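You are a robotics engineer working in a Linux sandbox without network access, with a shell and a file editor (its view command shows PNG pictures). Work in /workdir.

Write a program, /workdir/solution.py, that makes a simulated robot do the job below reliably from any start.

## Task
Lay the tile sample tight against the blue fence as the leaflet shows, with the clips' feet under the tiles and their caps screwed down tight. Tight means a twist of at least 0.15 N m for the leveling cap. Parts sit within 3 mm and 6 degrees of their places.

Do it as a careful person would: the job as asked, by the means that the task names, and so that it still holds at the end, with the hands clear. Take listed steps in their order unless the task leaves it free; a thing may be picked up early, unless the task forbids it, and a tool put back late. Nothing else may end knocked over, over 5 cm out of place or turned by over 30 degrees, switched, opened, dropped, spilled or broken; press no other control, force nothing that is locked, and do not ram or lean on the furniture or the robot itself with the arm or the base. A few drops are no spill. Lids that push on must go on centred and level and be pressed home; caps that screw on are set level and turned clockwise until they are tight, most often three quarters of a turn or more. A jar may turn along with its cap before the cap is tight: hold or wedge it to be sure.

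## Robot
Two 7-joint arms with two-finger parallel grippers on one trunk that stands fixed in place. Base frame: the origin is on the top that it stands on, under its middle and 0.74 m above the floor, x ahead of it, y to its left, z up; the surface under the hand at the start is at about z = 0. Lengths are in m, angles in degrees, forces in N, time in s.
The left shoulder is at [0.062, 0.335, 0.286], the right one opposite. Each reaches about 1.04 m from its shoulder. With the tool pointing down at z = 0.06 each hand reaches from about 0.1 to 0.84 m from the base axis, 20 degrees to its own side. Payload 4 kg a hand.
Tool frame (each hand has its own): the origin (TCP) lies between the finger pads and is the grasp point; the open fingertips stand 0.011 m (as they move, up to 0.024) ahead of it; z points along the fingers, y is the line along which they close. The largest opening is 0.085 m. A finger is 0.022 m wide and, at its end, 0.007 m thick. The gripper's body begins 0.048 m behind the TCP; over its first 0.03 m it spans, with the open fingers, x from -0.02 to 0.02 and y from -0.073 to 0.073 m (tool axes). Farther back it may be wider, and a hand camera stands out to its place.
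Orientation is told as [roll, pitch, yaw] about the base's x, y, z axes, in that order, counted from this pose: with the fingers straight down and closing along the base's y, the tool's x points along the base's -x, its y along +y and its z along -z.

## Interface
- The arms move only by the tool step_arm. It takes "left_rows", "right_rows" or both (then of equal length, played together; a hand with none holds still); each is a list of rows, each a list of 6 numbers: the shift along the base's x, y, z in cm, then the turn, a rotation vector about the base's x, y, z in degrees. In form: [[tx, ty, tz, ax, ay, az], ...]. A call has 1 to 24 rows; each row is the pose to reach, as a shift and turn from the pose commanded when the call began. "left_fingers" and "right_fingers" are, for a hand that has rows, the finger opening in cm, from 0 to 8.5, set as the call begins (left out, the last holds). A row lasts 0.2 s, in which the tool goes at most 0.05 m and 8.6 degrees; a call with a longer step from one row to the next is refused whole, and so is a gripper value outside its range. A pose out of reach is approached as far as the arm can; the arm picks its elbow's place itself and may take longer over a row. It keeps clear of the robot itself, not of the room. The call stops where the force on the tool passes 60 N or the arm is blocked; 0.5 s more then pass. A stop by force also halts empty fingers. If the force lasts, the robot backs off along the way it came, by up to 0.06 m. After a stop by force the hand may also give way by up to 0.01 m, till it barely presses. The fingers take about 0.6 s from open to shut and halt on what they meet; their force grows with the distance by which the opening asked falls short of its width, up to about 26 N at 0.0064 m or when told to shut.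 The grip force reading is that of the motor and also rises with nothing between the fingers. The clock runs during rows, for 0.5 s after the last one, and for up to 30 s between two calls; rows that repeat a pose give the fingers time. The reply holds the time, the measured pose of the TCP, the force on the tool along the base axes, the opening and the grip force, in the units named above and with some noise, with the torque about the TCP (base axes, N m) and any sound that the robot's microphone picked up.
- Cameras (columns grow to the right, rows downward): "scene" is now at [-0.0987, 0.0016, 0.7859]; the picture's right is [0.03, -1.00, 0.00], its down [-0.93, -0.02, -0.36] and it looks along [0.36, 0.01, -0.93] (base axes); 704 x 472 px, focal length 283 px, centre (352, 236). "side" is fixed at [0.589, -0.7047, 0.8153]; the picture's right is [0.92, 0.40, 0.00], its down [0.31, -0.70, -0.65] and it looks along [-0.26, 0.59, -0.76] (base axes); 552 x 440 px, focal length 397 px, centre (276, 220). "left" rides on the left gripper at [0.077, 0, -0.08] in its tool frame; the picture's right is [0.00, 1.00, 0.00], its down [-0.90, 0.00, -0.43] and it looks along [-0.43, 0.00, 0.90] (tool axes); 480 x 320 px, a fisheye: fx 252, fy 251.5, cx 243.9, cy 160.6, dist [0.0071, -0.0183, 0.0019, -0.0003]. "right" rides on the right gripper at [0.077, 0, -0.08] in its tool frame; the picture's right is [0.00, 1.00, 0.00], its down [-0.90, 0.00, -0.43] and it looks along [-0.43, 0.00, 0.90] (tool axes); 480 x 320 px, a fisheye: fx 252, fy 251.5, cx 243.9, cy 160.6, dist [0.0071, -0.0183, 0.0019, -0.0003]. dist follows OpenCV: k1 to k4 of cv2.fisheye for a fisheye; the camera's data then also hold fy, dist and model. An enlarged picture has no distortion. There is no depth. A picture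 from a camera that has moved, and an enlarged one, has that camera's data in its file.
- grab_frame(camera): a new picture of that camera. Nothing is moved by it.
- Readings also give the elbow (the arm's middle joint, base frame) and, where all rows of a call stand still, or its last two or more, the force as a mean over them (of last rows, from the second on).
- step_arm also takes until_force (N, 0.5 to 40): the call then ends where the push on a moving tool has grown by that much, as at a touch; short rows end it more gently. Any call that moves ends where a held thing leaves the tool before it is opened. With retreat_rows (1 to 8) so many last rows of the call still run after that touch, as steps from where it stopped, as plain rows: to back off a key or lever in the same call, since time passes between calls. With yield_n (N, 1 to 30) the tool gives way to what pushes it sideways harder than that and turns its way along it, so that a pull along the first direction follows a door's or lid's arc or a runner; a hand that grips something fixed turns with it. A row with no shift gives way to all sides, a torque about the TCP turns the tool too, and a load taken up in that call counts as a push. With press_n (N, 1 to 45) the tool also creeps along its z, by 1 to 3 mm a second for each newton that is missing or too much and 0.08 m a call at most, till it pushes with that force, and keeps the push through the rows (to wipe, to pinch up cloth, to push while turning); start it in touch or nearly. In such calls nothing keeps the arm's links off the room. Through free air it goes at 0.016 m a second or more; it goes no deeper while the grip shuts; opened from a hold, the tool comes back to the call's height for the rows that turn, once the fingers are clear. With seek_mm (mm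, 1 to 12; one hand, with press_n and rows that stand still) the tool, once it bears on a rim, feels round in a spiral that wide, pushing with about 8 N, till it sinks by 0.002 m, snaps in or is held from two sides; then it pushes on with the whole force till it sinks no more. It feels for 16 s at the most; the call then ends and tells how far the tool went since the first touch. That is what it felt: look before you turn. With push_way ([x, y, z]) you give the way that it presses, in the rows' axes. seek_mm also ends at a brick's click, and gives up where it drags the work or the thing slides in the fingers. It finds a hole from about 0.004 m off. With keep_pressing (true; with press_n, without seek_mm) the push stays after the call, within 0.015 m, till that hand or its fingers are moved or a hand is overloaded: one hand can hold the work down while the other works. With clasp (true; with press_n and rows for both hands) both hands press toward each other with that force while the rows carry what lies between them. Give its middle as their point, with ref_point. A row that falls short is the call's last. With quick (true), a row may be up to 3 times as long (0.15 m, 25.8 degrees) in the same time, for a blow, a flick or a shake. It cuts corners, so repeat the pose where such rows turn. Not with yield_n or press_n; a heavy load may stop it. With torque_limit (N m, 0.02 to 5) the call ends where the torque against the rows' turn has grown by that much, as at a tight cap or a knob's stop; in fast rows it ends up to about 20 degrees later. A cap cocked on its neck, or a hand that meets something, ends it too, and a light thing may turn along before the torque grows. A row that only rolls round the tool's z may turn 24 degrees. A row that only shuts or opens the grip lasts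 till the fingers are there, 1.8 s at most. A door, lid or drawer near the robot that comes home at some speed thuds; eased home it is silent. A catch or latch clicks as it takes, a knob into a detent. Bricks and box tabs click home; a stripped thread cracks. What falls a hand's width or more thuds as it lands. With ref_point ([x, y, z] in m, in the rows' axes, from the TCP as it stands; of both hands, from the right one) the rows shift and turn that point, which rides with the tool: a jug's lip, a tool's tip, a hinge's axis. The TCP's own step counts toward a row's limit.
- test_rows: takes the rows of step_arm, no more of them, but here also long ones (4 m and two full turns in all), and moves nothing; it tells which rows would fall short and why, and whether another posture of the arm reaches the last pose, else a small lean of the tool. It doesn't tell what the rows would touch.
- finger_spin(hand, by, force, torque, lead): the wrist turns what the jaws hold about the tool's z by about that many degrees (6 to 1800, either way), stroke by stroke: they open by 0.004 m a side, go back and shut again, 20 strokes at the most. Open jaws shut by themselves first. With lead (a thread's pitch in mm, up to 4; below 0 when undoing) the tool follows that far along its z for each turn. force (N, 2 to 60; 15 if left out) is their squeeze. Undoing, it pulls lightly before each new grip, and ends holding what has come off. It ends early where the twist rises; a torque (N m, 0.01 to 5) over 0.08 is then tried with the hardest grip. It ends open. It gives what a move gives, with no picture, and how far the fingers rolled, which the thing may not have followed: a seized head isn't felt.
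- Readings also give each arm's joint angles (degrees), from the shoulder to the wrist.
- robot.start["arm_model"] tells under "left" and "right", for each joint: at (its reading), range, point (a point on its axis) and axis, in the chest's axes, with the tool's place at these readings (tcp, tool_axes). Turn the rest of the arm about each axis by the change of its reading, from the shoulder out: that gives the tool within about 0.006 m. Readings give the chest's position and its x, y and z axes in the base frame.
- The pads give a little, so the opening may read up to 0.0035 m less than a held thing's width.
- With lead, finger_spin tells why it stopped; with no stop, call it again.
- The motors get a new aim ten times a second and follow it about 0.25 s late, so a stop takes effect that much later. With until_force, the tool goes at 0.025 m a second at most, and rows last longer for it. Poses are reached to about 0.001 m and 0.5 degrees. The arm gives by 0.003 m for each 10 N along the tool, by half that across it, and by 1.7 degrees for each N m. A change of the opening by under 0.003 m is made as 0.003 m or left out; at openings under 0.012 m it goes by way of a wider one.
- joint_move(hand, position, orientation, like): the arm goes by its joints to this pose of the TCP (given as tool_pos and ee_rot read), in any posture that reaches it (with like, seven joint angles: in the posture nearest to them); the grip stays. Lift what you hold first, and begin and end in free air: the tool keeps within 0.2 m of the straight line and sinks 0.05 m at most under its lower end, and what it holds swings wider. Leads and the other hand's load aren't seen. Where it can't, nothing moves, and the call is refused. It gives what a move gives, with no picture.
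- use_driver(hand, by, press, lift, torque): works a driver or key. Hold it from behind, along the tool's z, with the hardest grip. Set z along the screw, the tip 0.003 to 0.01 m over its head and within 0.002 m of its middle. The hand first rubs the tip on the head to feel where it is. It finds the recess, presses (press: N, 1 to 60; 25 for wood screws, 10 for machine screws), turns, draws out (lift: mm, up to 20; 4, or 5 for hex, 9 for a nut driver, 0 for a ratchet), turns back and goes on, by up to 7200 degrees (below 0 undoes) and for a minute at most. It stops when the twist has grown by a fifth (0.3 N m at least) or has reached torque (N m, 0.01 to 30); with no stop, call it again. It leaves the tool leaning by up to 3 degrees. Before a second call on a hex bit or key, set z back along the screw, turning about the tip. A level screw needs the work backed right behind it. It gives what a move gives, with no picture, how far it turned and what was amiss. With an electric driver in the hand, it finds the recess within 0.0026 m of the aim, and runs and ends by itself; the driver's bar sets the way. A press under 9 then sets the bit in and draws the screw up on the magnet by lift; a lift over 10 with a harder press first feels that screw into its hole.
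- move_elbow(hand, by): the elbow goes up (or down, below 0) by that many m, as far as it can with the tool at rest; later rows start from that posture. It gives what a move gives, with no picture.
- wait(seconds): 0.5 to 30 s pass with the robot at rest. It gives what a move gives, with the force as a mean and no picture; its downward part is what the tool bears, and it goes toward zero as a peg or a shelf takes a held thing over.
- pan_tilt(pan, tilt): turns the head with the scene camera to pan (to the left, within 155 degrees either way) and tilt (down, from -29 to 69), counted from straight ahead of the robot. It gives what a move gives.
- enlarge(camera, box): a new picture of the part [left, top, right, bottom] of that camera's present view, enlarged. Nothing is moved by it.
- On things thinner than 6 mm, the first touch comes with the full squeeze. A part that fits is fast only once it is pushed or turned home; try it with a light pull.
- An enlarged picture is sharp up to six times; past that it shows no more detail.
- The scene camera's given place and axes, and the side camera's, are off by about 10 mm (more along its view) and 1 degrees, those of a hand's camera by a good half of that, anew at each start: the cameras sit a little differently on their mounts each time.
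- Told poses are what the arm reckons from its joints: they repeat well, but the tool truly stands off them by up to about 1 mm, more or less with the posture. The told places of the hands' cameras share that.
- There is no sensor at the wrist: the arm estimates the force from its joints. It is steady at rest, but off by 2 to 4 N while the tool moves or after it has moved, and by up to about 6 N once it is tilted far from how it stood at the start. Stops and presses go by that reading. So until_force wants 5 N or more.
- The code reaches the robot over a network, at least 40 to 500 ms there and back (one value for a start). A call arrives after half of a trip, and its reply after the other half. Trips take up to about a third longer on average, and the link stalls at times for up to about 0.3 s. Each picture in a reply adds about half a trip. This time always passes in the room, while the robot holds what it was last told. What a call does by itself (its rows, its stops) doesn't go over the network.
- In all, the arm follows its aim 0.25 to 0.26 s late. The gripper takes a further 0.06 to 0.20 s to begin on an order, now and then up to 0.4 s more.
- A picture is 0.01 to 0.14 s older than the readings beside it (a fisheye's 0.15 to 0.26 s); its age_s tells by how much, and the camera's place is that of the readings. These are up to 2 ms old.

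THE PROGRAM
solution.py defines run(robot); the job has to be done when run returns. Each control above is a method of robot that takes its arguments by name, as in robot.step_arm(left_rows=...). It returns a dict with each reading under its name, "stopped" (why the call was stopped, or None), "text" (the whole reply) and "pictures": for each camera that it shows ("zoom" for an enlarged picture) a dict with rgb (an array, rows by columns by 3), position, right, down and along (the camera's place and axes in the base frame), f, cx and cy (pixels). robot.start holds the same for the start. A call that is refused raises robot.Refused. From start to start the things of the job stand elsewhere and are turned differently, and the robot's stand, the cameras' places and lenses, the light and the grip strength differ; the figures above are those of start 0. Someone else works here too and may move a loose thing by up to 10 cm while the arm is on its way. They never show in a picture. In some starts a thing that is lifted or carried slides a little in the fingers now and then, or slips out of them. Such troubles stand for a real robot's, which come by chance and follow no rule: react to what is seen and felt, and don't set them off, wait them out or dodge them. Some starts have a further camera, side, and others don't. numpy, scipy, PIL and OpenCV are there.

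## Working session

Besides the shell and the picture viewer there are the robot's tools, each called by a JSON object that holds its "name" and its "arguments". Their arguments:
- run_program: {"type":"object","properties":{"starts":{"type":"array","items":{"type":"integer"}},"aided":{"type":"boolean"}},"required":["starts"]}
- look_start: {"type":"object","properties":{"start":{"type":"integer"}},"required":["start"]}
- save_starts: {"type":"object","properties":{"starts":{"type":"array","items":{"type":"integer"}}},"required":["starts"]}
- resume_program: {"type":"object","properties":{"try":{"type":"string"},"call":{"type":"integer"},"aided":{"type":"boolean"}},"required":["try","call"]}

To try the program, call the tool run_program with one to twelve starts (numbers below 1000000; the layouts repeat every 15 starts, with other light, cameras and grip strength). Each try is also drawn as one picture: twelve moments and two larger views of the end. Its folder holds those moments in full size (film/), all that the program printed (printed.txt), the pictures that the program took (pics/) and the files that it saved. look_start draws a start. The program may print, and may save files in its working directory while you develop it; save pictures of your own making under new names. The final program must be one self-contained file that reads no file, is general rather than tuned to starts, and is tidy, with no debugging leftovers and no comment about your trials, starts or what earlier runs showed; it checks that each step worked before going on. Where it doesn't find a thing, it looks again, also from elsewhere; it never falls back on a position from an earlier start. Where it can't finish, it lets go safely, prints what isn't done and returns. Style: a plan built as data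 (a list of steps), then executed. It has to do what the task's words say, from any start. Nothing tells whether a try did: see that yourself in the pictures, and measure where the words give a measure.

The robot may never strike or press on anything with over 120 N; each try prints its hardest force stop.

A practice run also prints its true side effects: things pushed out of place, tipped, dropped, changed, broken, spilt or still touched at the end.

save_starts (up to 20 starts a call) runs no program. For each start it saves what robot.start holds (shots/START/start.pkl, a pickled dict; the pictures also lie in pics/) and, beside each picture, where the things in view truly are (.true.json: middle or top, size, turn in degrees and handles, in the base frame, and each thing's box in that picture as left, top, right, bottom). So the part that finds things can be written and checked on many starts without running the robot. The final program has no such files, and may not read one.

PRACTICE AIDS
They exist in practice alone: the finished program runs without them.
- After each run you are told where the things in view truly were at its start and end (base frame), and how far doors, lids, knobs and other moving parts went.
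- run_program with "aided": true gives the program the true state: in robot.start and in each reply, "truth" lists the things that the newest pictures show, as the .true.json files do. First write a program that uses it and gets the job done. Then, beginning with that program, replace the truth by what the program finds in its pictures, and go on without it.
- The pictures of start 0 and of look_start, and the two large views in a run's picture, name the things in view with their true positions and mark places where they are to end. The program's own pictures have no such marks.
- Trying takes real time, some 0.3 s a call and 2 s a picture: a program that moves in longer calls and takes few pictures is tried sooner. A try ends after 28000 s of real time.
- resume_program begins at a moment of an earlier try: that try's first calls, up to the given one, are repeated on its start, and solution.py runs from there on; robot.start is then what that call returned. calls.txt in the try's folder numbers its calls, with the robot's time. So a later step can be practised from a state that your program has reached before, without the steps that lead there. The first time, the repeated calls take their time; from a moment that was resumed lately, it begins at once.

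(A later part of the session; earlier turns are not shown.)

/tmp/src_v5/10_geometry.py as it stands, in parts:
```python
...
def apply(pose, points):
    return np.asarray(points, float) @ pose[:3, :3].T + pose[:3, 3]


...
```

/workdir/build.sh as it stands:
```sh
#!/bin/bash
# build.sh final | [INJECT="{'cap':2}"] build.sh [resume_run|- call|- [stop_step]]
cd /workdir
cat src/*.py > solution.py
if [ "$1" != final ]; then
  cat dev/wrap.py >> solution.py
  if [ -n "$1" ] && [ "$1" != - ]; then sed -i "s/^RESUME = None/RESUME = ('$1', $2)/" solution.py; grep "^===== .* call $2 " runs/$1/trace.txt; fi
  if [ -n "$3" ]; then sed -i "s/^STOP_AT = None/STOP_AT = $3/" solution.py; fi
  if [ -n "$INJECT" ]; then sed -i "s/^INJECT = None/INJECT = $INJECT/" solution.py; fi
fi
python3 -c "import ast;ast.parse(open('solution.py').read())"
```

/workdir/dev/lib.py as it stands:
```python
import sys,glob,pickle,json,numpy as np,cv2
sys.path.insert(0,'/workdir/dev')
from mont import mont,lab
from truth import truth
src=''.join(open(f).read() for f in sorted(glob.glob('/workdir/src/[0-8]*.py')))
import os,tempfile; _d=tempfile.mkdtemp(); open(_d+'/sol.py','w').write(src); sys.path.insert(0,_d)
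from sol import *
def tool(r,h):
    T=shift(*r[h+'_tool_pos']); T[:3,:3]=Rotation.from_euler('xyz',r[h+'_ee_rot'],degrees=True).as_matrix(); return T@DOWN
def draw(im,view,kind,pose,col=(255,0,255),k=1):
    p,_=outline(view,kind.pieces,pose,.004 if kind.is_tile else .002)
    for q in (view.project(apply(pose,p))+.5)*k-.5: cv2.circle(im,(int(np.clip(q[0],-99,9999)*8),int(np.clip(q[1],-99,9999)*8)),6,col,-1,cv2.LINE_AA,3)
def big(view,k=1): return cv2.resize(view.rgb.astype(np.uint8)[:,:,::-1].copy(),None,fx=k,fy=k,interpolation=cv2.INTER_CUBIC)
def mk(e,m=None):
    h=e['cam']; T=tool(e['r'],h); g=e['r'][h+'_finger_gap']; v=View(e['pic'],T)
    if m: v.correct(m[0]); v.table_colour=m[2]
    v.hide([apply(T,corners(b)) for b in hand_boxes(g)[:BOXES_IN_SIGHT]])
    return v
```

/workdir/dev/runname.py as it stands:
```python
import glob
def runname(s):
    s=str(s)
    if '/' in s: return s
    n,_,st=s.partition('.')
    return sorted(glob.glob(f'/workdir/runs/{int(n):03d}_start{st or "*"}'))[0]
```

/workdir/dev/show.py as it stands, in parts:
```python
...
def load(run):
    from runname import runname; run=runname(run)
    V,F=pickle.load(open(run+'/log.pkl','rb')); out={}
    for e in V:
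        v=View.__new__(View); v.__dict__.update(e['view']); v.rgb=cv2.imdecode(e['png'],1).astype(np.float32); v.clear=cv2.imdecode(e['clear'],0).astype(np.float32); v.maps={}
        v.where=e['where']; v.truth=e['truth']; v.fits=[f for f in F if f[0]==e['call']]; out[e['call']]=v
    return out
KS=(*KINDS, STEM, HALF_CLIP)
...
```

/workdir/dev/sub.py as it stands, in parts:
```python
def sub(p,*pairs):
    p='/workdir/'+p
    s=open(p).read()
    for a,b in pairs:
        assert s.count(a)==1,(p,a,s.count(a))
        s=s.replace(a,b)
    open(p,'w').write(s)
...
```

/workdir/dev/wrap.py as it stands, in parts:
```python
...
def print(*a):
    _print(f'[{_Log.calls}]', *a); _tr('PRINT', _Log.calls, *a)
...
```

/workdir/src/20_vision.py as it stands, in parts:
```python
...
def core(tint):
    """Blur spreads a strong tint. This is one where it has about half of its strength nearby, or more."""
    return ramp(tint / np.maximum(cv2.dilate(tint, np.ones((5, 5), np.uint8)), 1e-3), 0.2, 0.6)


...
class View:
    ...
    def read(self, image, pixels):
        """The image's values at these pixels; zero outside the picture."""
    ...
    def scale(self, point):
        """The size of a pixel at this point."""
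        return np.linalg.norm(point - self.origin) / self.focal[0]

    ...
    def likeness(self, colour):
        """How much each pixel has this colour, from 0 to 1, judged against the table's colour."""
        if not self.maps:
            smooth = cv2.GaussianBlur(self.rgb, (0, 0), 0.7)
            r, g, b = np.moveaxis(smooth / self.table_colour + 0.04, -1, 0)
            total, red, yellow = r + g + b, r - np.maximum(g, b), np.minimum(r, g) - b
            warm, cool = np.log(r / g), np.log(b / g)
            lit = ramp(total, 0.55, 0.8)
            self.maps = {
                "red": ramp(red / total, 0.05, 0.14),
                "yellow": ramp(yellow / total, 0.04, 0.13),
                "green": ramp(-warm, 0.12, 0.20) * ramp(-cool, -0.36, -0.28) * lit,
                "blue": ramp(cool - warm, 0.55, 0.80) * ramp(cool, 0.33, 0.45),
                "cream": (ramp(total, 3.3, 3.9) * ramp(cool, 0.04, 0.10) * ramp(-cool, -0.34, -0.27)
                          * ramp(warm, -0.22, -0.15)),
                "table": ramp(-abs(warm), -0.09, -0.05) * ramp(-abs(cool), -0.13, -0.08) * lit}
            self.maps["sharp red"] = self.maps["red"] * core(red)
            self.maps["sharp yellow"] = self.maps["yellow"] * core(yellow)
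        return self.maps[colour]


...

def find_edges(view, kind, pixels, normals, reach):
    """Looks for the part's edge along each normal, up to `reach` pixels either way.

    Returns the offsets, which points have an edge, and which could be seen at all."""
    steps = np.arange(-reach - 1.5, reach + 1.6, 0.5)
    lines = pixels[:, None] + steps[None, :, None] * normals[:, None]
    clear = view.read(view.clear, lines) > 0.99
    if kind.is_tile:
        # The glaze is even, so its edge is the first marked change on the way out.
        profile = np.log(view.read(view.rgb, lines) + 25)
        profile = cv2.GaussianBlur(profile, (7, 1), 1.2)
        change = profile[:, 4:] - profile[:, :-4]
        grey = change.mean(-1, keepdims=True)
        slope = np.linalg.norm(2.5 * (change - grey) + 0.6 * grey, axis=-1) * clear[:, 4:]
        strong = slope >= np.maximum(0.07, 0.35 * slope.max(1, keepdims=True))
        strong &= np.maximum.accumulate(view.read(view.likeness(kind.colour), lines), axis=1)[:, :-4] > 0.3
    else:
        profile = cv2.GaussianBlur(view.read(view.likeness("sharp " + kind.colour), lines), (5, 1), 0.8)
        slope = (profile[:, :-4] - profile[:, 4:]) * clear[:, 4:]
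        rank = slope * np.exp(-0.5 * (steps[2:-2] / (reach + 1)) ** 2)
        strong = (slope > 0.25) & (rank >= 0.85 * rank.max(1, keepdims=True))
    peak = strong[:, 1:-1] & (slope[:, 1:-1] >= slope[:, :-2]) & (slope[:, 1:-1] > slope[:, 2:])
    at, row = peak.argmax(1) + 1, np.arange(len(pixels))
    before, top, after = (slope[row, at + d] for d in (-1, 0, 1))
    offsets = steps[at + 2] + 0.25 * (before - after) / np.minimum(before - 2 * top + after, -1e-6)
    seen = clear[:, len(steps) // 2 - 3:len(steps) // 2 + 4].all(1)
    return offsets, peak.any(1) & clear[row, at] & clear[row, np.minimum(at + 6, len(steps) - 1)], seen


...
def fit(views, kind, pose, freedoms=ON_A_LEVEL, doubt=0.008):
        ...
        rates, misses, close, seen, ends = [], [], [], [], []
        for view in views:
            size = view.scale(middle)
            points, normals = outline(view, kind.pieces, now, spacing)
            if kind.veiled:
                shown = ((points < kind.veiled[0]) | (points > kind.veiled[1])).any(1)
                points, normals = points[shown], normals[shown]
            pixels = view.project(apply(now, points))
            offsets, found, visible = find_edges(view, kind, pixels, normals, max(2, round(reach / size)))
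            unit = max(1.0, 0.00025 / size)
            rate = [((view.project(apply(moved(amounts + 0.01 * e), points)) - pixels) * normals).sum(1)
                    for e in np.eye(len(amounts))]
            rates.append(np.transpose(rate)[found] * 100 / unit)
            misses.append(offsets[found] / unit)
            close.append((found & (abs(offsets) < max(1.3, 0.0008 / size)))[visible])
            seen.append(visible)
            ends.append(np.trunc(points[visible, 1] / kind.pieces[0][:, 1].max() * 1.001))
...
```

```bash
cd /workdir; cp -r src /tmp/src_v6; python3 - <<'E'
import sys; sys.path.insert(0,'dev')
from sub import *
sub('src/20_vision.py',('''            self.maps["sharp red"] = self.maps["red"] * core(red)
            self.maps["sharp yellow"] = self.maps["yellow"] * core(yellow)
''','''            self.maps["sharp red"] = self.maps["red"] * core(red)
            self.maps["sharp yellow"] = self.maps["yellow"] * core(yellow)
'''))
E
./build.sh final; (time python3 dev/regress.py clip 39.30 39.31 39.32 39.33 39.34 35.20 35.21 35.23) 2>&1 | tail -20; cat dev/show.py | head -30
```

```text
Traceback (most recent call last):
  File "/workdir/dev/regress.py", line 7, in <module>
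    for c,v in load(run).items():
               ~~~~^^^^^
  File "/workdir/dev/show.py", line 4, in load
    V,F=pickle.load(open(run+'/log.pkl','rb')); out={}
                    ~~~~^^^^^^^^^^^^^^^^^^^^^
FileNotFoundError: [Errno 2] No such file or directory: '/workdir/runs/039_start32/log.pkl'

real	0m5.328s
user	0m5.037s
sys	0m0.475s
from lib import *
def load(run):
    from runname import runname; run=runname(run)
    V,F=pickle.load(open(run+'/log.pkl','rb')); out={}
    for e in V:
        v=View.__new__(View); v.__dict__.update(e['view']); v.rgb=cv2.imdecode(e['png'],1).astype(np.float32); v.clear=cv2.imdecode(e['clear'],0).astype(np.float32); v.maps={}
        v.where=e['where']; v.truth=e['truth']; v.fits=[f for f in F if f[0]==e['call']]; out[e['call']]=v
    return out
KS=(*KINDS, STEM, HALF_CLIP)
def render(v,k=1,init=True):
    im=big(v,k); m=cv2.resize(v.clear,None,fx=k,fy=k)<.5; im[m]=(im[m]*.6+[40,0,0]).astype(np.uint8)
    for f in v.fits:
        if init: draw(im,v,KS[f[1]],f[2],(255,255,0),k)
        draw(im,v,KS[f[1]],f[3],k=k)
    return im
if __name__=='__main__':
    V=load(sys.argv[1])
    if len(sys.argv)<3:
        print([(c,v.where.split('>')[-3:-1]) for c,v in V.items()]); sys.exit()
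    sel=eval(sys.argv[2]) if sys.argv[2][0] in '[r(' else [c for c,v in V.items() if sys.argv[2] in v.where]
    mont([lab(render(V[c]),c) for c in sel if c in V],'/workdir/v/a.png',int(sys.argv[3]) if len(sys.argv)>3 else 3,int(sys.argv[4]) if len(sys.argv)>4 else None)
```

```bash
cd /workdir; ls runs/03[5-9]*/log.pkl; python3 dev/regress.py clip 39.30 39.31 39.34 35.20 35.21 35.23 35.25 35.26 2>&1 | tail -20; python3 - <<'E'
import sys; sys.path.insert(0,'dev')
from show import *
V=load('39.30')
import collections
d=collections.defaultdict(list)
for c,v in V.items():
    for f in v.fits:
        k=KS[f[1]]
        if not k.is_tile: d[v.where.split('>')[-3],k.name].append(v.scale(apply(f[3],k.middle))*1000)
for k,x in d.items(): print(k,np.percentile(x,[0,50,100]).round(2))
E
```

```text
runs/035_start20/log.pkl
runs/035_start21/log.pkl
runs/035_start23/log.pkl
runs/035_start25/log.pkl
runs/035_start26/log.pkl
runs/036_start21/log.pkl
runs/037_start21/log.pkl
runs/038_start20/log.pkl
runs/039_start30/log.pkl
runs/039_start31/log.pkl
runs/039_start34/log.pkl
('carry', 'clip', np.True_) 98 good 0.88 [0.83 0.85 0.88 0.93 1.  ]
('look', 'clip', np.True_) 171 good 0.98 [0.51 0.85 0.93 0.95 0.99]
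('overview', 'clip', np.True_) 104 good 0.95 [0.55 0.6  0.81 0.9  1.  ]
('set_clip', 'clip', np.True_) 32 good 1.00 [0.88 0.94 0.99 1.   1.  ]
('take', 'clip', np.True_) 33 good 1.00 [0.84 0.9  0.98 0.99 1.  ]Traceback (most recent call last):
  File "<stdin>", line 9, in <module>
IndexError: list index out of range
```

```bash
cd /workdir; python3 - <<'E'
import sys; sys.path.insert(0,'dev')
from sub import *
sub('src/20_vision.py',
('''def find_edges(view, kind, pixels, normals, reach):
    """Looks for the part's edge along each normal, up to `reach` pixels either way.
''','''def find_edges(view, kind, pixels, normals, reach, size):
    """Looks for the part's edge along each normal, up to `reach` pixels of this size either way.
'''),
('''        profile = cv2.GaussianBlur(view.read(view.likeness("sharp " + kind.colour), lines), (5, 1), 0.8)
''','''        tint = view.likeness(kind.colour if size > 0.002 else "sharp " + kind.colour)
        profile = cv2.GaussianBlur(view.read(tint, lines), (5, 1), 0.8)
'''),
('''find_edges(view, kind, pixels, normals, max(2, round(reach / size)))''','''find_edges(view, kind, pixels, normals, max(2, round(reach / size)), size)'''))
E
grep -n "find_edges" dev/*.py src/*.py; ./build.sh final; for k in clip cap; do python3 dev/regress.py $k 39.30 39.31 39.34 35.20 35.21 35.23 35.25 35.26 2>&1 | tail -20; done
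```

```text
dev/edges.py:6:old=sol.find_edges
dev/edges.py:27:    sol.find_edges=f
dev/edges.py:44:                sol.find_edges=f
src/20_vision.py:229:def find_edges(view, kind, pixels, normals, reach, size):
src/20_vision.py:297:            offsets, found, visible = find_edges(view, kind, pixels, normals, max(2, round(reach / size)), size)
('carry', 'clip', np.True_) 98 good 0.88 [0.83 0.85 0.88 0.93 1.  ]
('look', 'clip', np.True_) 171 good 0.98 [0.51 0.85 0.93 0.95 0.99]
('overview', 'clip', np.True_) 104 good 1.00 [0.61 0.62 0.81 0.9  1.  ]
('set_clip', 'clip', np.True_) 32 good 1.00 [0.88 0.94 0.99 1.   1.  ]
('take', 'clip', np.True_) 33 good 1.00 [0.84 0.9  0.98 0.99 1.  ]
('as_view', 'cap', np.False_) 2 good 0.00 [0.33 0.33 0.33 0.33 0.34]
('as_view', 'cap', np.True_) 81 good 0.95 [0.4  0.76 0.96 0.98 1.  ]
('carry', 'cap', np.True_) 66 good 0.61 [0.6  0.68 0.96 0.98 1.  ]
('look', 'cap', np.True_) 103 good 1.00 [0.73 0.78 0.9  0.96 1.  ]
('overview', 'cap', np.True_) 32 good 1.00 [0.7  0.97 1.   1.   1.  ]
('reach_cap', 'cap', np.True_) 65 good 1.00 [0.86 0.88 0.95 0.98 1.  ]
('take', 'cap', np.True_) 33 good 1.00 [0.82 0.88 0.94 0.96 0.99]
```

```bash
cd /workdir; ./build.sh
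```

```text
(no output)
```

{"name": "run_program", "arguments": {"starts": [47,48,37,39,42], "aided": true}}

```text
start 47: the program ran to its end; ended at 1763 s after 1020 calls; force stops 0; side effects: none; picture: runs/040_start47/film.png
truly, at the start (base frame, m): short green floor tile middle [0.457, 0.493, 0.005], turned 106.0 degrees; short green floor tile middle [0.612, 0.577, 0.005], turned -66.0 degrees; short green floor tile middle [0.577, 0.4, 0.005], turned -144.0 degrees; short green floor tile middle [0.825, 0.489, 0.005], turned 122.0 degrees; long cream floor tile middle [0.764, 0.276, 0.005], turned 95.0 degrees; leveling clip middle [0.14, 0.218, 0.023], turned -94.0 degrees; leveling clip middle [0.169, 0.012, 0.023], turned -14.0 degrees; leveling clip middle [0.103, -0.029, 0.023], turned 123.0 degrees; leveling clip middle [0.053, -0.131, 0.023], turned -76.0 degrees; leveling cap middle [0.251, -0.051, 0.014], turned -11.0 degrees; leveling cap middle [0.291, -0.19, 0.014], turned 159.0 degrees; leveling cap middle [0.189, -0.124, 0.014], turned 115.0 degrees; leveling cap middle [0.166, -0.272, 0.014], turned -32.0 degrees; tile leaflet middle [0.568, -0.004, 0.133], turned -140.0 degrees
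truly, at the end (base frame, m): short green floor tile middle [0.478, 0.176, 0.02], turned -135.0 degrees; short green floor tile middle [0.403, 0.25, 0.02], turned -135.0 degrees; short green floor tile middle [0.39, 0.088, 0.02], turned -135.0 degrees; short green floor tile middle [0.314, 0.162, 0.02], turned 45.0 degrees; long cream floor tile middle [0.396, 0.169, 0.02], turned -135.0 degrees; leveling clip middle [0.334, 0.143, 0.036], turned 42.0 degrees; leveling clip middle [0.46, 0.195, 0.036], turned 44.0 degrees; leveling clip middle [0.423, 0.232, 0.036], turned -135.0 degrees; leveling clip middle [0.371, 0.107, 0.036], turned 44.0 degrees; leveling cap middle [0.46, 0.195, 0.039], turned 78.0 degrees; leveling cap middle [0.423, 0.232, 0.039], turned 24.0 degrees; leveling cap middle [0.371, 0.107, 0.039], turned -52.0 degrees; leveling cap middle [0.334, 0.143, 0.039], turned 85.0 degrees; shirt leaflet middle [0.609, -0.819, 0.133], turned 135.0 degrees
[233] Setback in "slide clip 1 under the cream tile": the clip doesn't stand where it was put.
[660] twists [0.01, 0.11, 0.01, 0.05, 0.04, 0.04, -0.01, -0.03, 0.02, 0.01, 0.05, 0.22, 0.05, 0.08, 0.15, 0.18, 0.24, 0.27, 0.22, 0.32]
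[791] twists [0.01, 0.14, 0.01, 0.03, 0.13, 0.01, 0.04, 0.01, 0.03, 0.05, 0.0, 0.02, 0.0, 0.0, 0.01, 0.05, 0.01, 0.06, 0.26, 0.22, 0.24, 0.2, 0.21, 0.2, 0.17, 0.15, 0.14, -0.03, 0.36, 0.36, 0.27]
[876] twists [0.05, 0.01, 0.01, 0.03, 0.02, 0.03, -0.07, 0.11, 0.15, 0.18, 0.23, 0.15, 0.09, 0.03, 0.24, 0.25, 0.39]
[990] twists [0.03, 0.01, 0.0, 0.04, 0.02, 0.04, 0.02, 0.03, 0.01, 0.02, 0.22, -0.02, 0.02, 0.06, 0.02, 0.02, 0.19, 0.16, 0.16, 0.24, 0.32, 0.28]
[1020] The sample is laid and its caps are tight.
calls 1020 sim 1762.7 real 2243 MB 233

start 48: the program ran to its end; ended at 1924 s after 1080 calls; force stops 0; side effects: none; picture: runs/040_start48/film.png
truly, at the start (base frame, m): short green floor tile middle [0.13, -0.006, 0.005], turned 152.0 degrees; short green floor tile middle [0.049, 0.174, 0.005], turned -135.0 degrees; short green floor tile middle [0.305, -0.021, 0.005], turned -86.0 degrees; short green floor tile middle [0.198, 0.134, 0.005], turned -84.0 degrees; long cream floor tile middle [0.42, 0.069, 0.005], turned -92.0 degrees; leveling clip middle [0.173, -0.45, 0.023], turned -94.0 degrees; leveling clip middle [0.191, -0.545, 0.023], turned -35.0 degrees; leveling clip middle [0.111, -0.615, 0.023], turned -162.0 degrees; leveling clip middle [0.342, -0.75, 0.023], turned 63.0 degrees; leveling cap middle [0.338, -0.471, 0.014], turned -35.0 degrees; leveling cap middle [0.276, -0.492, 0.014], turned -104.0 degrees; leveling cap middle [0.383, -0.566, 0.014], turned 149.0 degrees; leveling cap middle [0.406, -0.709, 0.014], turned 36.0 degrees; tile leaflet middle [0.59, -0.281, 0.133], turned -96.0 degrees
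truly, at the end (base frame, m): short green floor tile middle [0.363, -0.312, 0.02], turned -90.0 degrees; short green floor tile middle [0.257, -0.313, 0.02], turned 90.0 degrees; short green floor tile middle [0.363, -0.187, 0.02], turned 90.0 degrees; short green floor tile middle [0.258, -0.188, 0.02], turned -90.0 degrees; long cream floor tile middle [0.311, -0.25, 0.02], turned 90.0 degrees; leveling clip middle [0.284, -0.187, 0.036], turned -90.0 degrees; leveling clip middle [0.337, -0.312, 0.036], turned 90.0 degrees; leveling clip middle [0.337, -0.188, 0.036], turned -91.0 degrees; leveling clip middle [0.284, -0.313, 0.036], turned 87.0 degrees; leveling cap middle [0.337, -0.312, 0.039], turned 145.0 degrees; leveling cap middle [0.284, -0.313, 0.039], turned 17.0 degrees; leveling cap middle [0.337, -0.188, 0.039], turned 12.0 degrees; leveling cap middle [0.284, -0.187, 0.039], turned -85.0 degrees
[77] Setback in "lay green tile 1 of the first row": the green tile has slid too far in the hand.
[784] twists [0.07, -0.17, 0.02, 0.04, 0.02, 0.08, 0.02, 0.01, 0.0, 0.04, 0.02, -0.01, 0.03, 0.05, 0.01, 0.04, 0.09, 0.11, 0.15, 0.13, 0.13, 0.35, 0.29, 0.33]
[870] twists [0.01, 0.03, 0.02, -0.06, 0.02, 0.1, 0.04, 0.03, -0.01, 0.03, -0.01, 0.13, 0.26, 0.28, 0.3]
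[950] twists [0.01, 0.02, 0.03, 0.02, 0.01, 0.04, 0.0, 0.19, 0.19, 0.37, 0.27]
[1058] twists [0.02, 0.04, -0.02, -0.17, -0.17, 0.08, -0.1, -0.07, -0.13, 0.26, -0.01, 0.02, 0.02, 0.11, 0.06, 0.18, 0.25, 0.32, 0.22]
[1080] The sample is laid and its caps are tight.
calls 1080 sim 1923.9 real 2223 MB 240

start 37: the program ran to its end; ended at 1663 s after 950 calls; force stops 0; side effects: none; picture: runs/040_start37/film.png
truly, at the start (base frame, m): short green floor tile middle [0.191, 0.423, 0.005], turned -151.0 degrees; short green floor tile middle [0.174, 0.581, 0.005], turned -151.0 degrees; short green floor tile middle [0.343, 0.401, 0.005], turned -89.0 degrees; short green floor tile middle [0.295, 0.572, 0.005], turned -101.0 degrees; long cream floor tile middle [0.501, 0.53, 0.005], turned 109.0 degrees; leveling clip middle [0.141, -0.085, 0.023], turned 15.0 degrees; leveling clip middle [0.13, -0.187, 0.023], turned 95.0 degrees; leveling clip middle [0.31, -0.273, 0.023], turned 146.0 degrees; leveling clip middle [0.246, -0.156, 0.023], turned 94.0 degrees; leveling cap middle [0.192, -0.088, 0.014], turned -90.0 degrees; leveling cap middle [0.373, -0.112, 0.014], turned -2.0 degrees; leveling cap middle [0.326, -0.198, 0.014], turned -54.0 degrees; leveling cap middle [0.239, -0.397, 0.014], turned -96.0 degrees; tile leaflet middle [0.569, 0.131, 0.133], turned -75.0 degrees
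truly, at the end (base frame, m): short green floor tile middle [0.257, 0.088, 0.02], turned 90.0 degrees; short green floor tile middle [0.257, 0.213, 0.02], turned 90.0 degrees; short green floor tile middle [0.363, 0.088, 0.02], turned 90.0 degrees; short green floor tile middle [0.363, 0.213, 0.02], turned 90.0 degrees; long cream floor tile middle [0.31, 0.15, 0.02], turned -90.0 degrees; leveling clip middle [0.337, 0.212, 0.036], turned 88.0 degrees; leveling clip middle [0.284, 0.212, 0.036], turned 87.0 degrees; leveling clip middle [0.284, 0.087, 0.036], turned -94.0 degrees; leveling clip middle [0.337, 0.087, 0.036], turned 90.0 degrees; leveling cap middle [0.337, 0.212, 0.039], turned -4.0 degrees; leveling cap middle [0.337, 0.087, 0.039], turned 85.0 degrees; leveling cap middle [0.284, 0.212, 0.039], turned 145.0 degrees; leveling cap middle [0.284, 0.087, 0.039], turned 86.0 degrees
[75] Setback in "lay green tile 1 of the first row": the green tile slipped out of the fingers.
[317] Setback in "lay green tile 1 of the last row": the green tile came to rest on something.
[445] Setback in "put on cap 2 and run it down": the cap is no longer where it was.
[660] twists [0.03, 0.04, -0.01, 0.03, 0.08, 0.09, 0.21, 0.14, 0.23, 0.27, 0.35]
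[744] twists [0.02, 0.02, 0.0, -0.02, 0.01, 0.07, 0.04, 0.01, 0.01, 0.05, 0.04, -0.01, 0.06, 0.08, 0.16, 0.25, 0.21, 0.17, 0.38]
[845] twists [0.03, -0.02, 0.03, 0.02, 0.06, 0.03, 0.05, 0.04, 0.01, 0.02, 0.12, -0.01, -0.01, -0.05, 0.02, 0.17, 0.12, 0.19, 0.25, 0.24, 0.25, 0.45]
[931] twists [0.02, 0.04, 0.03, 0.01, 0.03, 0.02, 0.01, 0.01, 0.04, 0.03, -0.03, 0.23, 0.15, 0.35, 0.18, 0.21, 0.35, 0.33]
[950] The sample is laid and its caps are tight.
calls 950 sim 1662.9 real 1984 MB 237

start 39: the program ran to its end; ended at 1439 s after 937 calls; force stops 0; side effects: none; picture: runs/040_start39/film.png
truly, at the start (base frame, m): short green floor tile middle [0.213, 0.308, 0.005], turned 60.0 degrees; short green floor tile middle [0.127, 0.454, 0.005], turned 161.0 degrees; short green floor tile middle [0.314, 0.296, 0.005], turned -89.0 degrees; short green floor tile middle [0.266, 0.484, 0.005], turned -74.0 degrees; long cream floor tile middle [0.45, 0.415, 0.005], turned -63.0 degrees; leveling clip middle [0.196, -0.152, 0.023], turned 94.0 degrees; leveling clip middle [0.065, -0.204, 0.023], turned 27.0 degrees; leveling clip middle [0.125, -0.152, 0.023], turned -176.0 degrees; leveling clip middle [0.16, -0.331, 0.023], turned 44.0 degrees; leveling cap middle [0.363, -0.208, 0.014], turned -60.0 degrees; leveling cap middle [0.254, -0.193, 0.014], turned 168.0 degrees; leveling cap middle [0.375, -0.332, 0.014], turned 30.0 degrees; leveling cap middle [0.433, -0.425, 0.014], turned -166.0 degrees; tile leaflet middle [0.57, -0.031, 0.133], turned -77.0 degrees
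truly, at the end (base frame, m): short green floor tile middle [0.257, 0.112, 0.02], turned 90.0 degrees; short green floor tile middle [0.259, -0.013, 0.02], turned 90.0 degrees; short green floor tile middle [0.363, -0.012, 0.02], turned 90.0 degrees; short green floor tile middle [0.363, 0.113, 0.02], turned 90.0 degrees; long cream floor tile middle [0.311, 0.05, 0.02], turned 90.0 degrees; leveling clip middle [0.337, 0.113, 0.036], turned 89.0 degrees; leveling clip middle [0.284, 0.112, 0.036], turned -92.0 degrees; leveling clip middle [0.337, -0.012, 0.036], turned -91.0 degrees; leveling clip middle [0.285, -0.012, 0.036], turned 88.0 degrees; leveling cap middle [0.284, 0.112, 0.039], turned 138.0 degrees; leveling cap middle [0.337, 0.113, 0.039], turned -130.0 degrees; leveling cap middle [0.285, -0.012, 0.039], turned -176.0 degrees; leveling cap middle [0.337, -0.012, 0.039], turned 46.0 degrees
[182] Setback in "slide clip 1 under the first row": the clip doesn't stand where it was put.
[740] twists [0.02, 0.03, 0.03, 0.03, 0.03, 0.02, 0.02, -0.11, -0.04, 0.04, 0.14, 0.03, -0.01, 0.04, 0.12, 0.13, 0.19, 0.21, 0.26, 0.34]
[808] twists [0.02, 0.02, -0.01, 0.12, -0.06, -0.13, -0.07, -0.01, 0.23, 0.12, 0.27, 0.2, 0.34]
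[839] twists [0.64, 0.56, 0.42]
[908] twists [0.02, 0.01, -0.13, 0.07, 0.02, 0.02, 0.07, 0.12, 0.21, 0.19, 0.27, 0.31]
[937] The sample is laid and its caps are tight.
calls 937 sim 1438.7 real 1754 MB 231

start 42: the program ran to its end; ended at 1402 s after 856 calls; force stops 0; side effects: none; picture: runs/040_start42/film.png
truly, at the start (base frame, m): short green floor tile middle [0.209, 0.285, 0.005], turned 142.0 degrees; short green floor tile middle [0.102, 0.5, 0.005], turned 46.0 degrees; short green floor tile middle [0.321, 0.305, 0.005], turned -86.0 degrees; short green floor tile middle [0.251, 0.479, 0.005], turned -102.0 degrees; long cream floor tile middle [0.457, 0.412, 0.005], turned -84.0 degrees; leveling clip middle [0.213, -0.147, 0.023], turned -82.0 degrees; leveling clip middle [0.138, -0.226, 0.023], turned 65.0 degrees; leveling clip middle [0.158, -0.325, 0.023], turned -53.0 degrees; leveling clip middle [0.117, -0.451, 0.023], turned -102.0 degrees; leveling cap middle [0.343, -0.219, 0.014], turned 53.0 degrees; leveling cap middle [0.409, -0.279, 0.014], turned -111.0 degrees; leveling cap middle [0.31, -0.335, 0.014], turned -50.0 degrees; leveling cap middle [0.475, -0.34, 0.014], turned -18.0 degrees; tile leaflet middle [0.59, 0.052, 0.133], turned -96.0 degrees
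truly, at the end (base frame, m): short green floor tile middle [0.258, 0.113, 0.02], turned -90.0 degrees; short green floor tile middle [0.258, -0.013, 0.02], turned -89.0 degrees; short green floor tile middle [0.363, -0.012, 0.02], turned 90.0 degrees; short green floor tile middle [0.363, 0.113, 0.02], turned 90.0 degrees; long cream floor tile middle [0.311, 0.05, 0.02], turned 90.0 degrees; leveling clip middle [0.337, 0.112, 0.036], turned -92.0 degrees; leveling clip middle [0.337, -0.012, 0.036], turned 89.0 degrees; leveling clip middle [0.285, 0.113, 0.036], turned -92.0 degrees; leveling clip middle [0.284, -0.013, 0.036], turned -93.0 degrees; leveling cap middle [0.337, 0.112, 0.039], turned 113.0 degrees; leveling cap middle [0.285, 0.113, 0.039], turned 112.0 degrees; leveling cap middle [0.284, -0.013, 0.039], turned 153.0 degrees; leveling cap middle [0.337, -0.012, 0.039], turned 178.0 degrees
[612] twists [0.03, 0.02, 0.02, 0.04, -0.01, 0.02, 0.02, 0.06, 0.03, 0.02, -0.08, 0.03, 0.02, 0.27, 0.23, 0.29]
[663] twists [-0.06, 0.05, 0.03, 0.03, 0.05, 0.26, 0.2, 0.19, 0.3, 0.23, 0.24]
[733] twists [0.0, 0.01, 0.07, 0.01, 0.03, 0.04, 0.02, 0.03, 0.14, 0.13, 0.15, 0.09, 0.09, 0.2, 0.23, 0.34]
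[828] twists [0.02, 0.01, 0.01, 0.01, 0.02, 0.01, 0.03, 0.03, 0.02, 0.03, 0.03, 0.02, 0.01, 0.02, 0.01, 0.18, 0.26, 0.22, 0.32]
[856] The sample is laid and its caps are tight.
calls 856 sim 1401.5 real 1771 MB 230
```

```bash
cd /workdir; for s in 47 48 37 39 42; do echo == $s; grep -E "^=====|PRINT|EXAMINED" runs/040_start$s/trace.txt | grep -v twists | cut -c1-170; grep "   laid" runs/040_start$s/trace.txt | tail -1 | cut -c1-600; done
```

```text
== 47
===== step 0 look over the table call 0 t 0 real 0
===== step 1 lay green tile 1 of the first row call 66 t 122 real 118
===== step 2 lay green tile 2 of the first row call 102 t 190 real 180
===== step 3 slide clip 1 under the first row call 134 t 241 real 229
===== step 4 slide clip 2 under the first row call 156 t 271 real 261
===== step 5 lay the cream tile call 178 t 304 real 296
===== step 6 slide clip 1 under the cream tile call 211 t 360 real 351
PRINT 233 Setback in "slide clip 1 under the cream tile": the clip doesn't stand where it was put.
===== recover call 233 t 396 real 390
EXAMINED 247 clip [0.413, 0.243, 0.02] [('cl', [0.417, 0.24, 0.039], 0)] [] truth ([0.418, 0.24, 0.039], 0)
===== step 1 lay green tile 1 of the first row call 261 t 442 real 435
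===== step 2 lay green tile 2 of the first row call 264 t 444 real 437
===== step 3 slide clip 1 under the first row call 267 t 446 real 439
===== step 4 slide clip 2 under the first row call 267 t 446 real 439
===== step 5 lay the cream tile call 267 t 446 real 439
===== step 6 slide clip 1 under the cream tile call 278 t 458 real 452
===== step 7 slide clip 2 under the cream tile call 300 t 486 real 482
===== step 8 lay green tile 1 of the last row call 328 t 535 real 527
===== step 9 lay green tile 2 of the last row call 366 t 611 real 593
===== step 10 put on cap 1 and run it down call 408 t 686 real 655
===== step 11 put on cap 2 and run it down call 449 t 773 real 756
===== step 12 put on cap 3 and run it down call 489 t 853 real 847
===== step 13 put on cap 4 and run it down call 531 t 943 real 949
===== step 14 screw cap 1 tight call 569 t 1023 real 1044
===== step 15 screw cap 2 tight call 661 t 1169 real 1237
===== step 16 screw cap 3 tight call 792 t 1376 real 1610
===== step 17 screw cap 4 tight call 877 t 1516 real 1852
===== step 18 check the sample and clear the hands call 991 t 1718 real 2198
PRINT 1020 The sample is laid and its caps are tight.
   laid [('gr', [-0.4, 0.4, 0.0], 0.2), ('gr', [-0.2, -0.6, 0.0], -0.3), ('cl', [-0.4, 0.3, 0.0], -0.3), ('cl', [-0.8, -0.4, 0.0], 0.4), ('cr', [-0.4, 0.3, 0.0], 0.1), ('cl', [0.8, -0.8, 0.0], -0.2), ('cl', [0.3, 0.6, 0.0], 0.1), ('gr', [0.0, 0.7, 0.0], 0.2), ('gr', [0.3, 0.2, 0.0], 0.3), ('ca', [0.4, -0.0, -0.2], -0.0), ('ca', [0.7, 0.2, -0.1], 0.0), ('ca', [1.4, -0.1, -0.7], 0.0), ('ca', [1.8, 0.1, -0.3], 0.0)] loose []
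== 48
===== step 0 look over the table call 0 t 0 real 0
===== step 1 lay green tile 1 of the first row call 65 t 110 real 104
PRINT 77 Setback in "lay green tile 1 of the first row": the green tile has slid too far in the hand.
===== recover call 77 t 139 real 132
===== step 1 lay green tile 1 of the first row call 86 t 152 real 147
===== step 2 lay green tile 2 of the first row call 126 t 208 real 197
===== step 3 slide clip 1 under the first row call 158 t 259 real 246
EXAMINED 180 clip [0.171, -0.457, 0.02] [('cl', [0.173, -0.451, 0.023])] [] truth ([0.173, -0.45, 0.023], 0)
EXAMINED 190 clip [0.113, -0.613, 0.02] [('cl', [0.111, -0.615, 0.023])] [] truth ([0.111, -0.615, 0.023], 0)
EXAMINED 200 clip [0.188, -0.549, 0.02] [('cl', [0.192, -0.545, 0.023])] [] truth ([0.191, -0.545, 0.023], 0)
===== step 4 slide clip 2 under the first row call 232 t 391 real 375
===== step 5 lay the cream tile call 254 t 425 real 409
===== step 6 slide clip 1 under the cream tile call 300 t 505 real 483
===== step 7 slide clip 2 under the cream tile call 337 t 556 real 537
EXAMINED 361 clip [0.34, -0.758, 0.02] [('cl', [0.343, -0.751, 0.023])] [] truth ([0.342, -0.75, 0.023], 0)
===== step 8 lay green tile 1 of the last row call 383 t 631 real 605
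===== step 9 lay green tile 2 of the last row call 420 t 699 real 656
===== step 10 put on cap 1 and run it down call 479 t 813 real 743
===== step 11 put on cap 2 and run it down call 524 t 905 real 845
===== step 12 put on cap 3 and run it down call 562 t 982 real 924
===== step 13 put on cap 4 and run it down call 603 t 1067 real 1005
===== step 14 screw cap 1 tight call 667 t 1194 real 1120
===== step 15 screw cap 2 tight call 785 t 1393 real 1425
===== step 16 screw cap 3 tight call 871 t 1557 real 1683
===== step 17 screw cap 4 tight call 951 t 1694 real 1893
===== step 18 check the sample and clear the hands call 1059 t 1884 real 2185
PRINT 1080 The sample is laid and its caps are tight.
   laid [('gr', [-0.1, 0.2, 0.0], -0.0), ('gr', [-0.1, -0.3, 0.0], -0.0), ('cl', [1.4, -1.3, 0.0], -0.4), ('cl', [0.7, 0.3, 0.0], 0.2), ('cr', [0.1, 0.4, 0.0], 0.0), ('cl', [2.9, 0.3, 0.0], 0.4), ('cl', [0.9, 0.4, 0.0], 0.1), ('gr', [0.6, 0.4, 0.0], 0.1), ('gr', [1.2, -0.3, 0.0], -0.0), ('ca', [0.7, -0.5, -0.6], 0.0), ('ca', [1.4, -0.0, -0.1], 0.0), ('ca', [2.9, -0.9, -0.4], 0.0), ('ca', [1.5, -0.8, -0.5], 0.0)] loose []
== 37
===== step 0 look over the table call 0 t 0 real 0
===== step 1 lay green tile 1 of the first row call 65 t 112 real 107
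PRINT 75 Setback in "lay green tile 1 of the first row": the green tile slipped out of the fingers.
===== recover call 75 t 135 real 127
EXAMINED 89 green tile [0.202, 0.423, 0.02] [('gr', [0.19, 0.423, 0.005])] [] truth ([0.191, 0.423, 0.005], 0)
EXAMINED 98 green tile [0.282, 0.384, 0.02] [('gr', [0.306, 0.384, 0.012], 7)] [] truth ([0.306, 0.384, 0.013], 8)
===== step 1 lay green tile 1 of the first row call 114 t 191 real 179
===== step 2 lay green tile 2 of the first row call 146 t 241 real 227
===== step 3 slide clip 1 under the first row call 179 t 296 real 281
===== step 4 slide clip 2 under the first row call 201 t 327 real 311
===== step 5 lay the cream tile call 224 t 359 real 344
===== step 6 slide clip 1 under the cream tile call 258 t 424 real 409
===== step 7 slide clip 2 under the cream tile call 280 t 455 real 441
===== step 8 lay green tile 1 of the last row call 302 t 488 real 474
PRINT 317 Setback in "lay green tile 1 of the last row": the green tile came to rest on something.
===== recover call 317 t 513 real 498
===== step 8 lay green tile 1 of the last row call 326 t 526 real 514
===== step 9 lay green tile 2 of the last row call 362 t 586 real 567
===== step 10 put on cap 1 and run it down call 397 t 648 real 617
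===== step 11 put on cap 2 and run it down call 440 t 732 real 706
PRINT 445 Setback in "put on cap 2 and run it down": the cap is no longer where it was.
===== recover call 445 t 740 real 713
EXAMINED 462 cap [0.456, -0.154, 0.02] [('ca', [0.46, -0.154, 0.014])] [] truth ([0.46, -0.156, 0.014], 0)
===== step 1 lay green tile 1 of the first row call 462 t 767 real 736
===== step 2 lay green tile 2 of the first row call 465 t 775 real 741
===== step 3 slide clip 1 under the first row call 468 t 777 real 743
===== step 4 slide clip 2 under the first row call 468 t 777 real 743
===== step 5 lay the cream tile call 468 t 777 real 743
===== step 6 slide clip 1 under the cream tile call 471 t 780 real 745
===== step 7 slide clip 2 under the cream tile call 471 t 780 real 745
===== step 8 lay green tile 1 of the last row call 471 t 780 real 745
===== step 9 lay green tile 2 of the last row call 474 t 782 real 747
===== step 11 put on cap 2 and run it down call 477 t 784 real 749
===== step 12 put on cap 3 and run it down call 514 t 856 real 819
===== step 13 put on cap 4 and run it down call 555 t 947 real 906
===== step 14 screw cap 1 tight call 594 t 1029 real 986
===== step 15 screw cap 2 tight call 661 t 1147 real 1146
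===== step 16 screw cap 3 tight call 745 t 1305 real 1398
===== step 17 screw cap 4 tight call 846 t 1478 real 1717
===== step 18 check the sample and clear the hands call 932 t 1634 real 1954
PRINT 950 The sample is laid and its caps are tight.
   laid [('gr', [-0.4, -0.3, 0.0], 0.1), ('gr', [-0.5, -1.2, 0.0], -0.0), ('cl', [-0.7, -0.3, 0.0], -0.2), ('cl', [-0.5, 0.4, 0.0], 0.2), ('cr', [-0.1, -0.7, 0.0], 0.2), ('cl', [1.9, -0.0, 0.0], -0.5), ('cl', [1.7, 0.1, 0.0], -0.2), ('gr', [1.1, -0.5, 0.0], 0.1), ('gr', [0.8, -1.4, 0.0], 0.0), ('ca', [0.7, 0.5, -0.6], -0.0), ('ca', [0.1, 0.8, -0.2], 0.0), ('ca', [1.9, -0.4, -0.1], -0.0), ('ca', [2.0, -0.5, -0.5], 0.0)] loose []
== 39
===== step 0 look over the table call 0 t 0 real 0
===== step 1 lay green tile 1 of the first row call 64 t 104 real 105
===== step 2 lay green tile 2 of the first row call 95 t 159 real 156
===== step 3 slide clip 1 under the first row call 128 t 208 real 206
PRINT 182 Setback in "slide clip 1 under the first row": the clip doesn't stand where it was put.
===== recover call 182 t 263 real 267
EXAMINED 197 clip [0.32, 0.115, 0.02] [('cl', [0.321, 0.111, 0.038], 9)] [] truth ([0.32, 0.111, 0.037], 9)
===== step 1 lay green tile 1 of the first row call 212 t 307 real 310
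===== step 2 lay green tile 2 of the first row call 224 t 321 real 323
===== step 3 slide clip 1 under the first row call 236 t 336 real 336
===== step 4 slide clip 2 under the first row call 260 t 362 real 366
===== step 5 lay the cream tile call 282 t 389 real 394
===== step 6 slide clip 1 under the cream tile call 316 t 440 real 448
===== step 7 slide clip 2 under the cream tile call 342 t 482 real 491
===== step 8 lay green tile 1 of the last row call 364 t 509 real 521
===== step 9 lay green tile 2 of the last row call 400 t 566 real 573
===== step 10 put on cap 1 and run it down call 449 t 638 real 635
===== step 11 put on cap 2 and run it down call 487 t 705 real 705
===== step 12 put on cap 3 and run it down call 532 t 794 real 801
===== step 13 put on cap 4 and run it down call 583 t 894 real 910
===== step 14 screw cap 1 tight call 625 t 973 real 990
===== step 15 screw cap 2 tight call 741 t 1155 real 1265
===== step 16 screw cap 3 tight call 809 t 1256 real 1437
===== step 17 screw cap 4 tight call 840 t 1296 real 1489
===== step 18 check the sample and clear the hands call 909 t 1399 real 1708
PRINT 937 The sample is laid and its caps are tight.
   laid [('gr', [-0.3, 0.4, 0.0], -0.0), ('gr', [-0.3, -0.3, 0.0], 0.0), ('cl', [-0.6, -0.0, 0.0], 0.1), ('cl', [-0.8, -0.9, 0.0], -0.0), ('cr', [-0.2, 0.1, 0.0], 0.2), ('cl', [1.0, 0.1, 0.0], -0.4), ('cl', [0.8, 0.0, 0.0], 0.2), ('gr', [1.0, 0.8, 0.0], 0.4), ('gr', [-0.2, 0.3, 0.0], 0.2), ('ca', [0.3, 0.7, -1.1], -0.0), ('ca', [0.3, 0.6, -1.1], 0.0), ('ca', [1.6, 0.7, -0.9], 0.0), ('ca', [0.7, 0.7, -1.2], 0.0)] loose []
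== 42
===== step 0 look over the table call 0 t 0 real 0
===== step 1 lay green tile 1 of the first row call 66 t 112 real 107
===== step 2 lay green tile 2 of the first row call 100 t 172 real 160
===== step 3 slide clip 1 under the first row call 134 t 224 real 211
===== step 4 slide clip 2 under the first row call 157 t 251 real 239
===== step 5 lay the cream tile call 179 t 278 real 268
===== step 6 slide clip 1 under the cream tile call 212 t 330 real 320
===== step 7 slide clip 2 under the cream tile call 264 t 391 real 384
===== step 8 lay green tile 1 of the last row call 293 t 431 real 425
===== step 9 lay green tile 2 of the last row call 325 t 481 real 474
===== step 10 put on cap 1 and run it down call 359 t 538 real 530
===== step 11 put on cap 2 and run it down call 396 t 603 real 603
===== step 12 put on cap 3 and run it down call 441 t 698 real 698
===== step 13 put on cap 4 and run it down call 484 t 787 real 791
===== step 14 screw cap 1 tight call 524 t 863 real 866
===== step 15 screw cap 2 tight call 613 t 1016 real 1091
===== step 16 screw cap 3 tight call 664 t 1102 real 1239
===== step 17 screw cap 4 tight call 734 t 1208 real 1442
===== step 18 check the sample and clear the hands call 829 t 1363 real 1723
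PRINT 856 The sample is laid and its caps are tight.
   laid [('gr', [0.1, 0.5, 0.0], 0.0), ('gr', [0.2, -0.1, 0.0], 0.0), ('cl', [-0.4, 0.3, 0.0], -0.0), ('cl', [-0.3, -0.2, 0.0], 0.3), ('cr', [0.2, 0.1, 0.0], -0.0), ('cl', [0.7, -0.2, 0.0], -0.1), ('cl', [1.0, 0.6, 0.0], -0.1), ('gr', [0.7, 0.5, 0.0], 0.2), ('gr', [0.9, 0.2, 0.0], 0.4), ('ca', [0.3, 0.6, -0.9], 0.0), ('ca', [0.6, 0.0, -1.2], 0.0), ('ca', [1.9, 0.8, -0.9], -0.0), ('ca', [2.0, 0.8, -0.9], -0.0)] loose []
```

```bash
cd /workdir; cat dev/tr.py; python3 dev/tr.py 40.37 931 950 | cut -c1-220
```

```text
import sys,re,glob
from runname import runname; run=runname(sys.argv[1])
a,b=int(sys.argv[2]),int(sys.argv[3]); pat=sys.argv[4] if len(sys.argv)>4 else ''
cur=0
for l in open(run+'/trace.txt'):
    m=re.match(r'(\d+) ',l)
    if m: cur=int(m[1])
    if a<=cur<=b and re.search(pat,l) and 'laid [' not in l and 'enlarge' not in l and 'grab_frame' not in l:
        l=re.sub(r'(\w+>)+(\w+>\w+) ',r'\2 ',l); l=l.replace("'",'').replace(', ',',').replace('right_','').replace('left_','')
        l=l if ' fit ' in l else re.sub(r'\[(-?0\.\d+),(-?0\.\d+),(-?0\.\d+)\] \[',lambda m:'[%.1f,%.1f,%.1f] ['%tuple(1000*float(x) for x in m.groups()),l,count=1)
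        if '-q' not in sys.argv: l=re.sub(r' q \[.*?\]','',l)
        print(re.sub(r'stopped in row (\d+) \(\w+ hand\): (.{30}).*',r'STOP\1 \2',l.rstrip())[:190])
931 1634s L glide>follow 3  [282.7,88.5,95.3] [-0.1,-0.2,154.4] F [0.3,-2.3,-1.1] Tz -0.13 g 0.0372
PRINT 931 twists [0.02,0.04,0.03,0.01,0.03,0.02,0.01,0.01,0.04,0.03,-0.03,0.23,0.15,0.35,0.18,0.21,0.35,0.33]
    fit cap agree 0.98 sight 1.00 moved [-1.1,-0.2,-0.5] [0.0,0.0,-0.0] err [-1.0,1.6,0.0] yaw 34.2 tilt 0.0/0
===== step 18 check the sample and clear the hands call 932 t 1634 real 1954
934 1637s L travel>follow 5 {fingers: 7.0} [281.7,150.5,150.1] [0.3,0.1,-179.9] F [-0.5,-3.5,-3.4] Tz -0.13 g 0.0699
    fit green tile agree 1.00 sight 0.87 moved [-0.1,-0.0,0.0] [0.0,0.0,0.1] err [-1.1,0.4,0.5] yaw 0.3 tilt 0.0/0
    fit green tile agree 1.00 sight 0.87 moved [0.0,-0.3,0.0] [0.0,0.0,0.1] err [-0.7,1.1,0.5] yaw 0.2 tilt 0.0/0
    fit cream tile agree 1.00 sight 0.68 moved [-0.0,-0.3,0.0] [0.0,0.0,-0.0] err [-0.4,1.1,0.5] yaw 0.2 tilt 0.0/0
    fit green tile agree 1.00 sight 0.86 moved [-0.3,-0.2,0.0] [0.0,0.0,0.1] err [-1.1,0.4,0.5] yaw 0.3 tilt 0.0/0
    fit green tile agree 1.00 sight 0.86 moved [-0.9,0.1,0.0] [0.0,0.0,0.2] err [0.2,1.3,0.5] yaw 0.4 tilt 0.0/0
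937 1640s L travel>follow 8 {fingers: 7.0} [216.0,214.2,49.0] [0.0,-12.0,-180.0] F [1.1,-2.5,-1.9] Tz 0.08 g 0.0699
938 1642s L lower>bear 4 {until_force: 6.0} [216.4,213.2,36.4] [0.0,-12.1,-179.9] F [0.6,-0.5,-1.5] Tz 0.07 g 0.0699
939 1644s L shove>bear 7 {until_force: 38} [223.0,214.1,37.0] [0.0,-13.7,180.0] F [-22.4,-10.1,0.9] Tz 0.18 g 0.0699
940 1646s L shove>bear 4  [220.6,214.2,36.1] [0.1,-12.0,-179.9] F [0.1,-2.9,-2.6] Tz 0.01 g 0.0699
942 1649s L travel>follow 13 {fingers: 7.0} [213.6,89.6,46.2] [-0.1,-0.1,-179.5] F [1.5,-2.3,-1.4] Tz 0.11 g 0.0699
943 1651s L lower>bear 3 {until_force: 6.0} [213.7,89.3,35.2] [-0.2,-0.1,-179.5] F [2.5,-2.1,-0.5] Tz 0.13 g 0.0699
944 1653s L shove>bear 8 {until_force: 38} [221.1,89.4,35.7] [-0.2,-1.4,179.9] F [-25.9,-8.4,0.4] Tz 0.12 g 0.0705
945 1655s L shove>bear 4  [218.1,89.4,35.4] [-0.1,-0.1,-179.5] F [1.1,-2.4,-2.0] Tz 0.02 g 0.0699
947 1657s L travel>follow 8 {fingers: 7.0} [282.5,151.3,150.0] [0.1,-0.2,179.9] F [1.3,-1.0,-2.0] Tz 0.04 g 0.0699
    fit green tile agree 1.00 sight 0.87 moved [0.1,0.2,0.0] [0.0,0.0,0.0] err [-1.0,0.6,0.5] yaw 0.3 tilt 0.0/0
    fit green tile agree 1.00 sight 0.86 moved [0.2,0.4,0.0] [0.0,0.0,-0.1] err [-0.5,1.6,0.5] yaw 0.1 tilt 0.0/0
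    fit cream tile agree 1.00 sight 0.68 moved [0.4,0.3,0.0] [0.0,0.0,0.1] err [-0.1,1.4,0.5] yaw 0.3 tilt 0.0/0
    fit green tile agree 0.98 sight 0.86 moved [-1.1,0.2,0.0] [0.0,0.0,0.1] err [-0.5,0.5,0.5] yaw 0.3 tilt 0.0/0
    fit green tile agree 1.00 sight 0.86 moved [-0.8,0.1,0.0] [0.0,0.0,0.0] err [0.2,1.4,0.5] yaw 0.2 tilt 0.0/0
950 1663s L park>follow 20  [396.7,612.5,340.0] [-0.1,0.1,-50.1] F [1.3,-2.1,-2.8] Tz 0.09 g 0.0699
PRINT 950 The sample is laid and its caps are tight.
```

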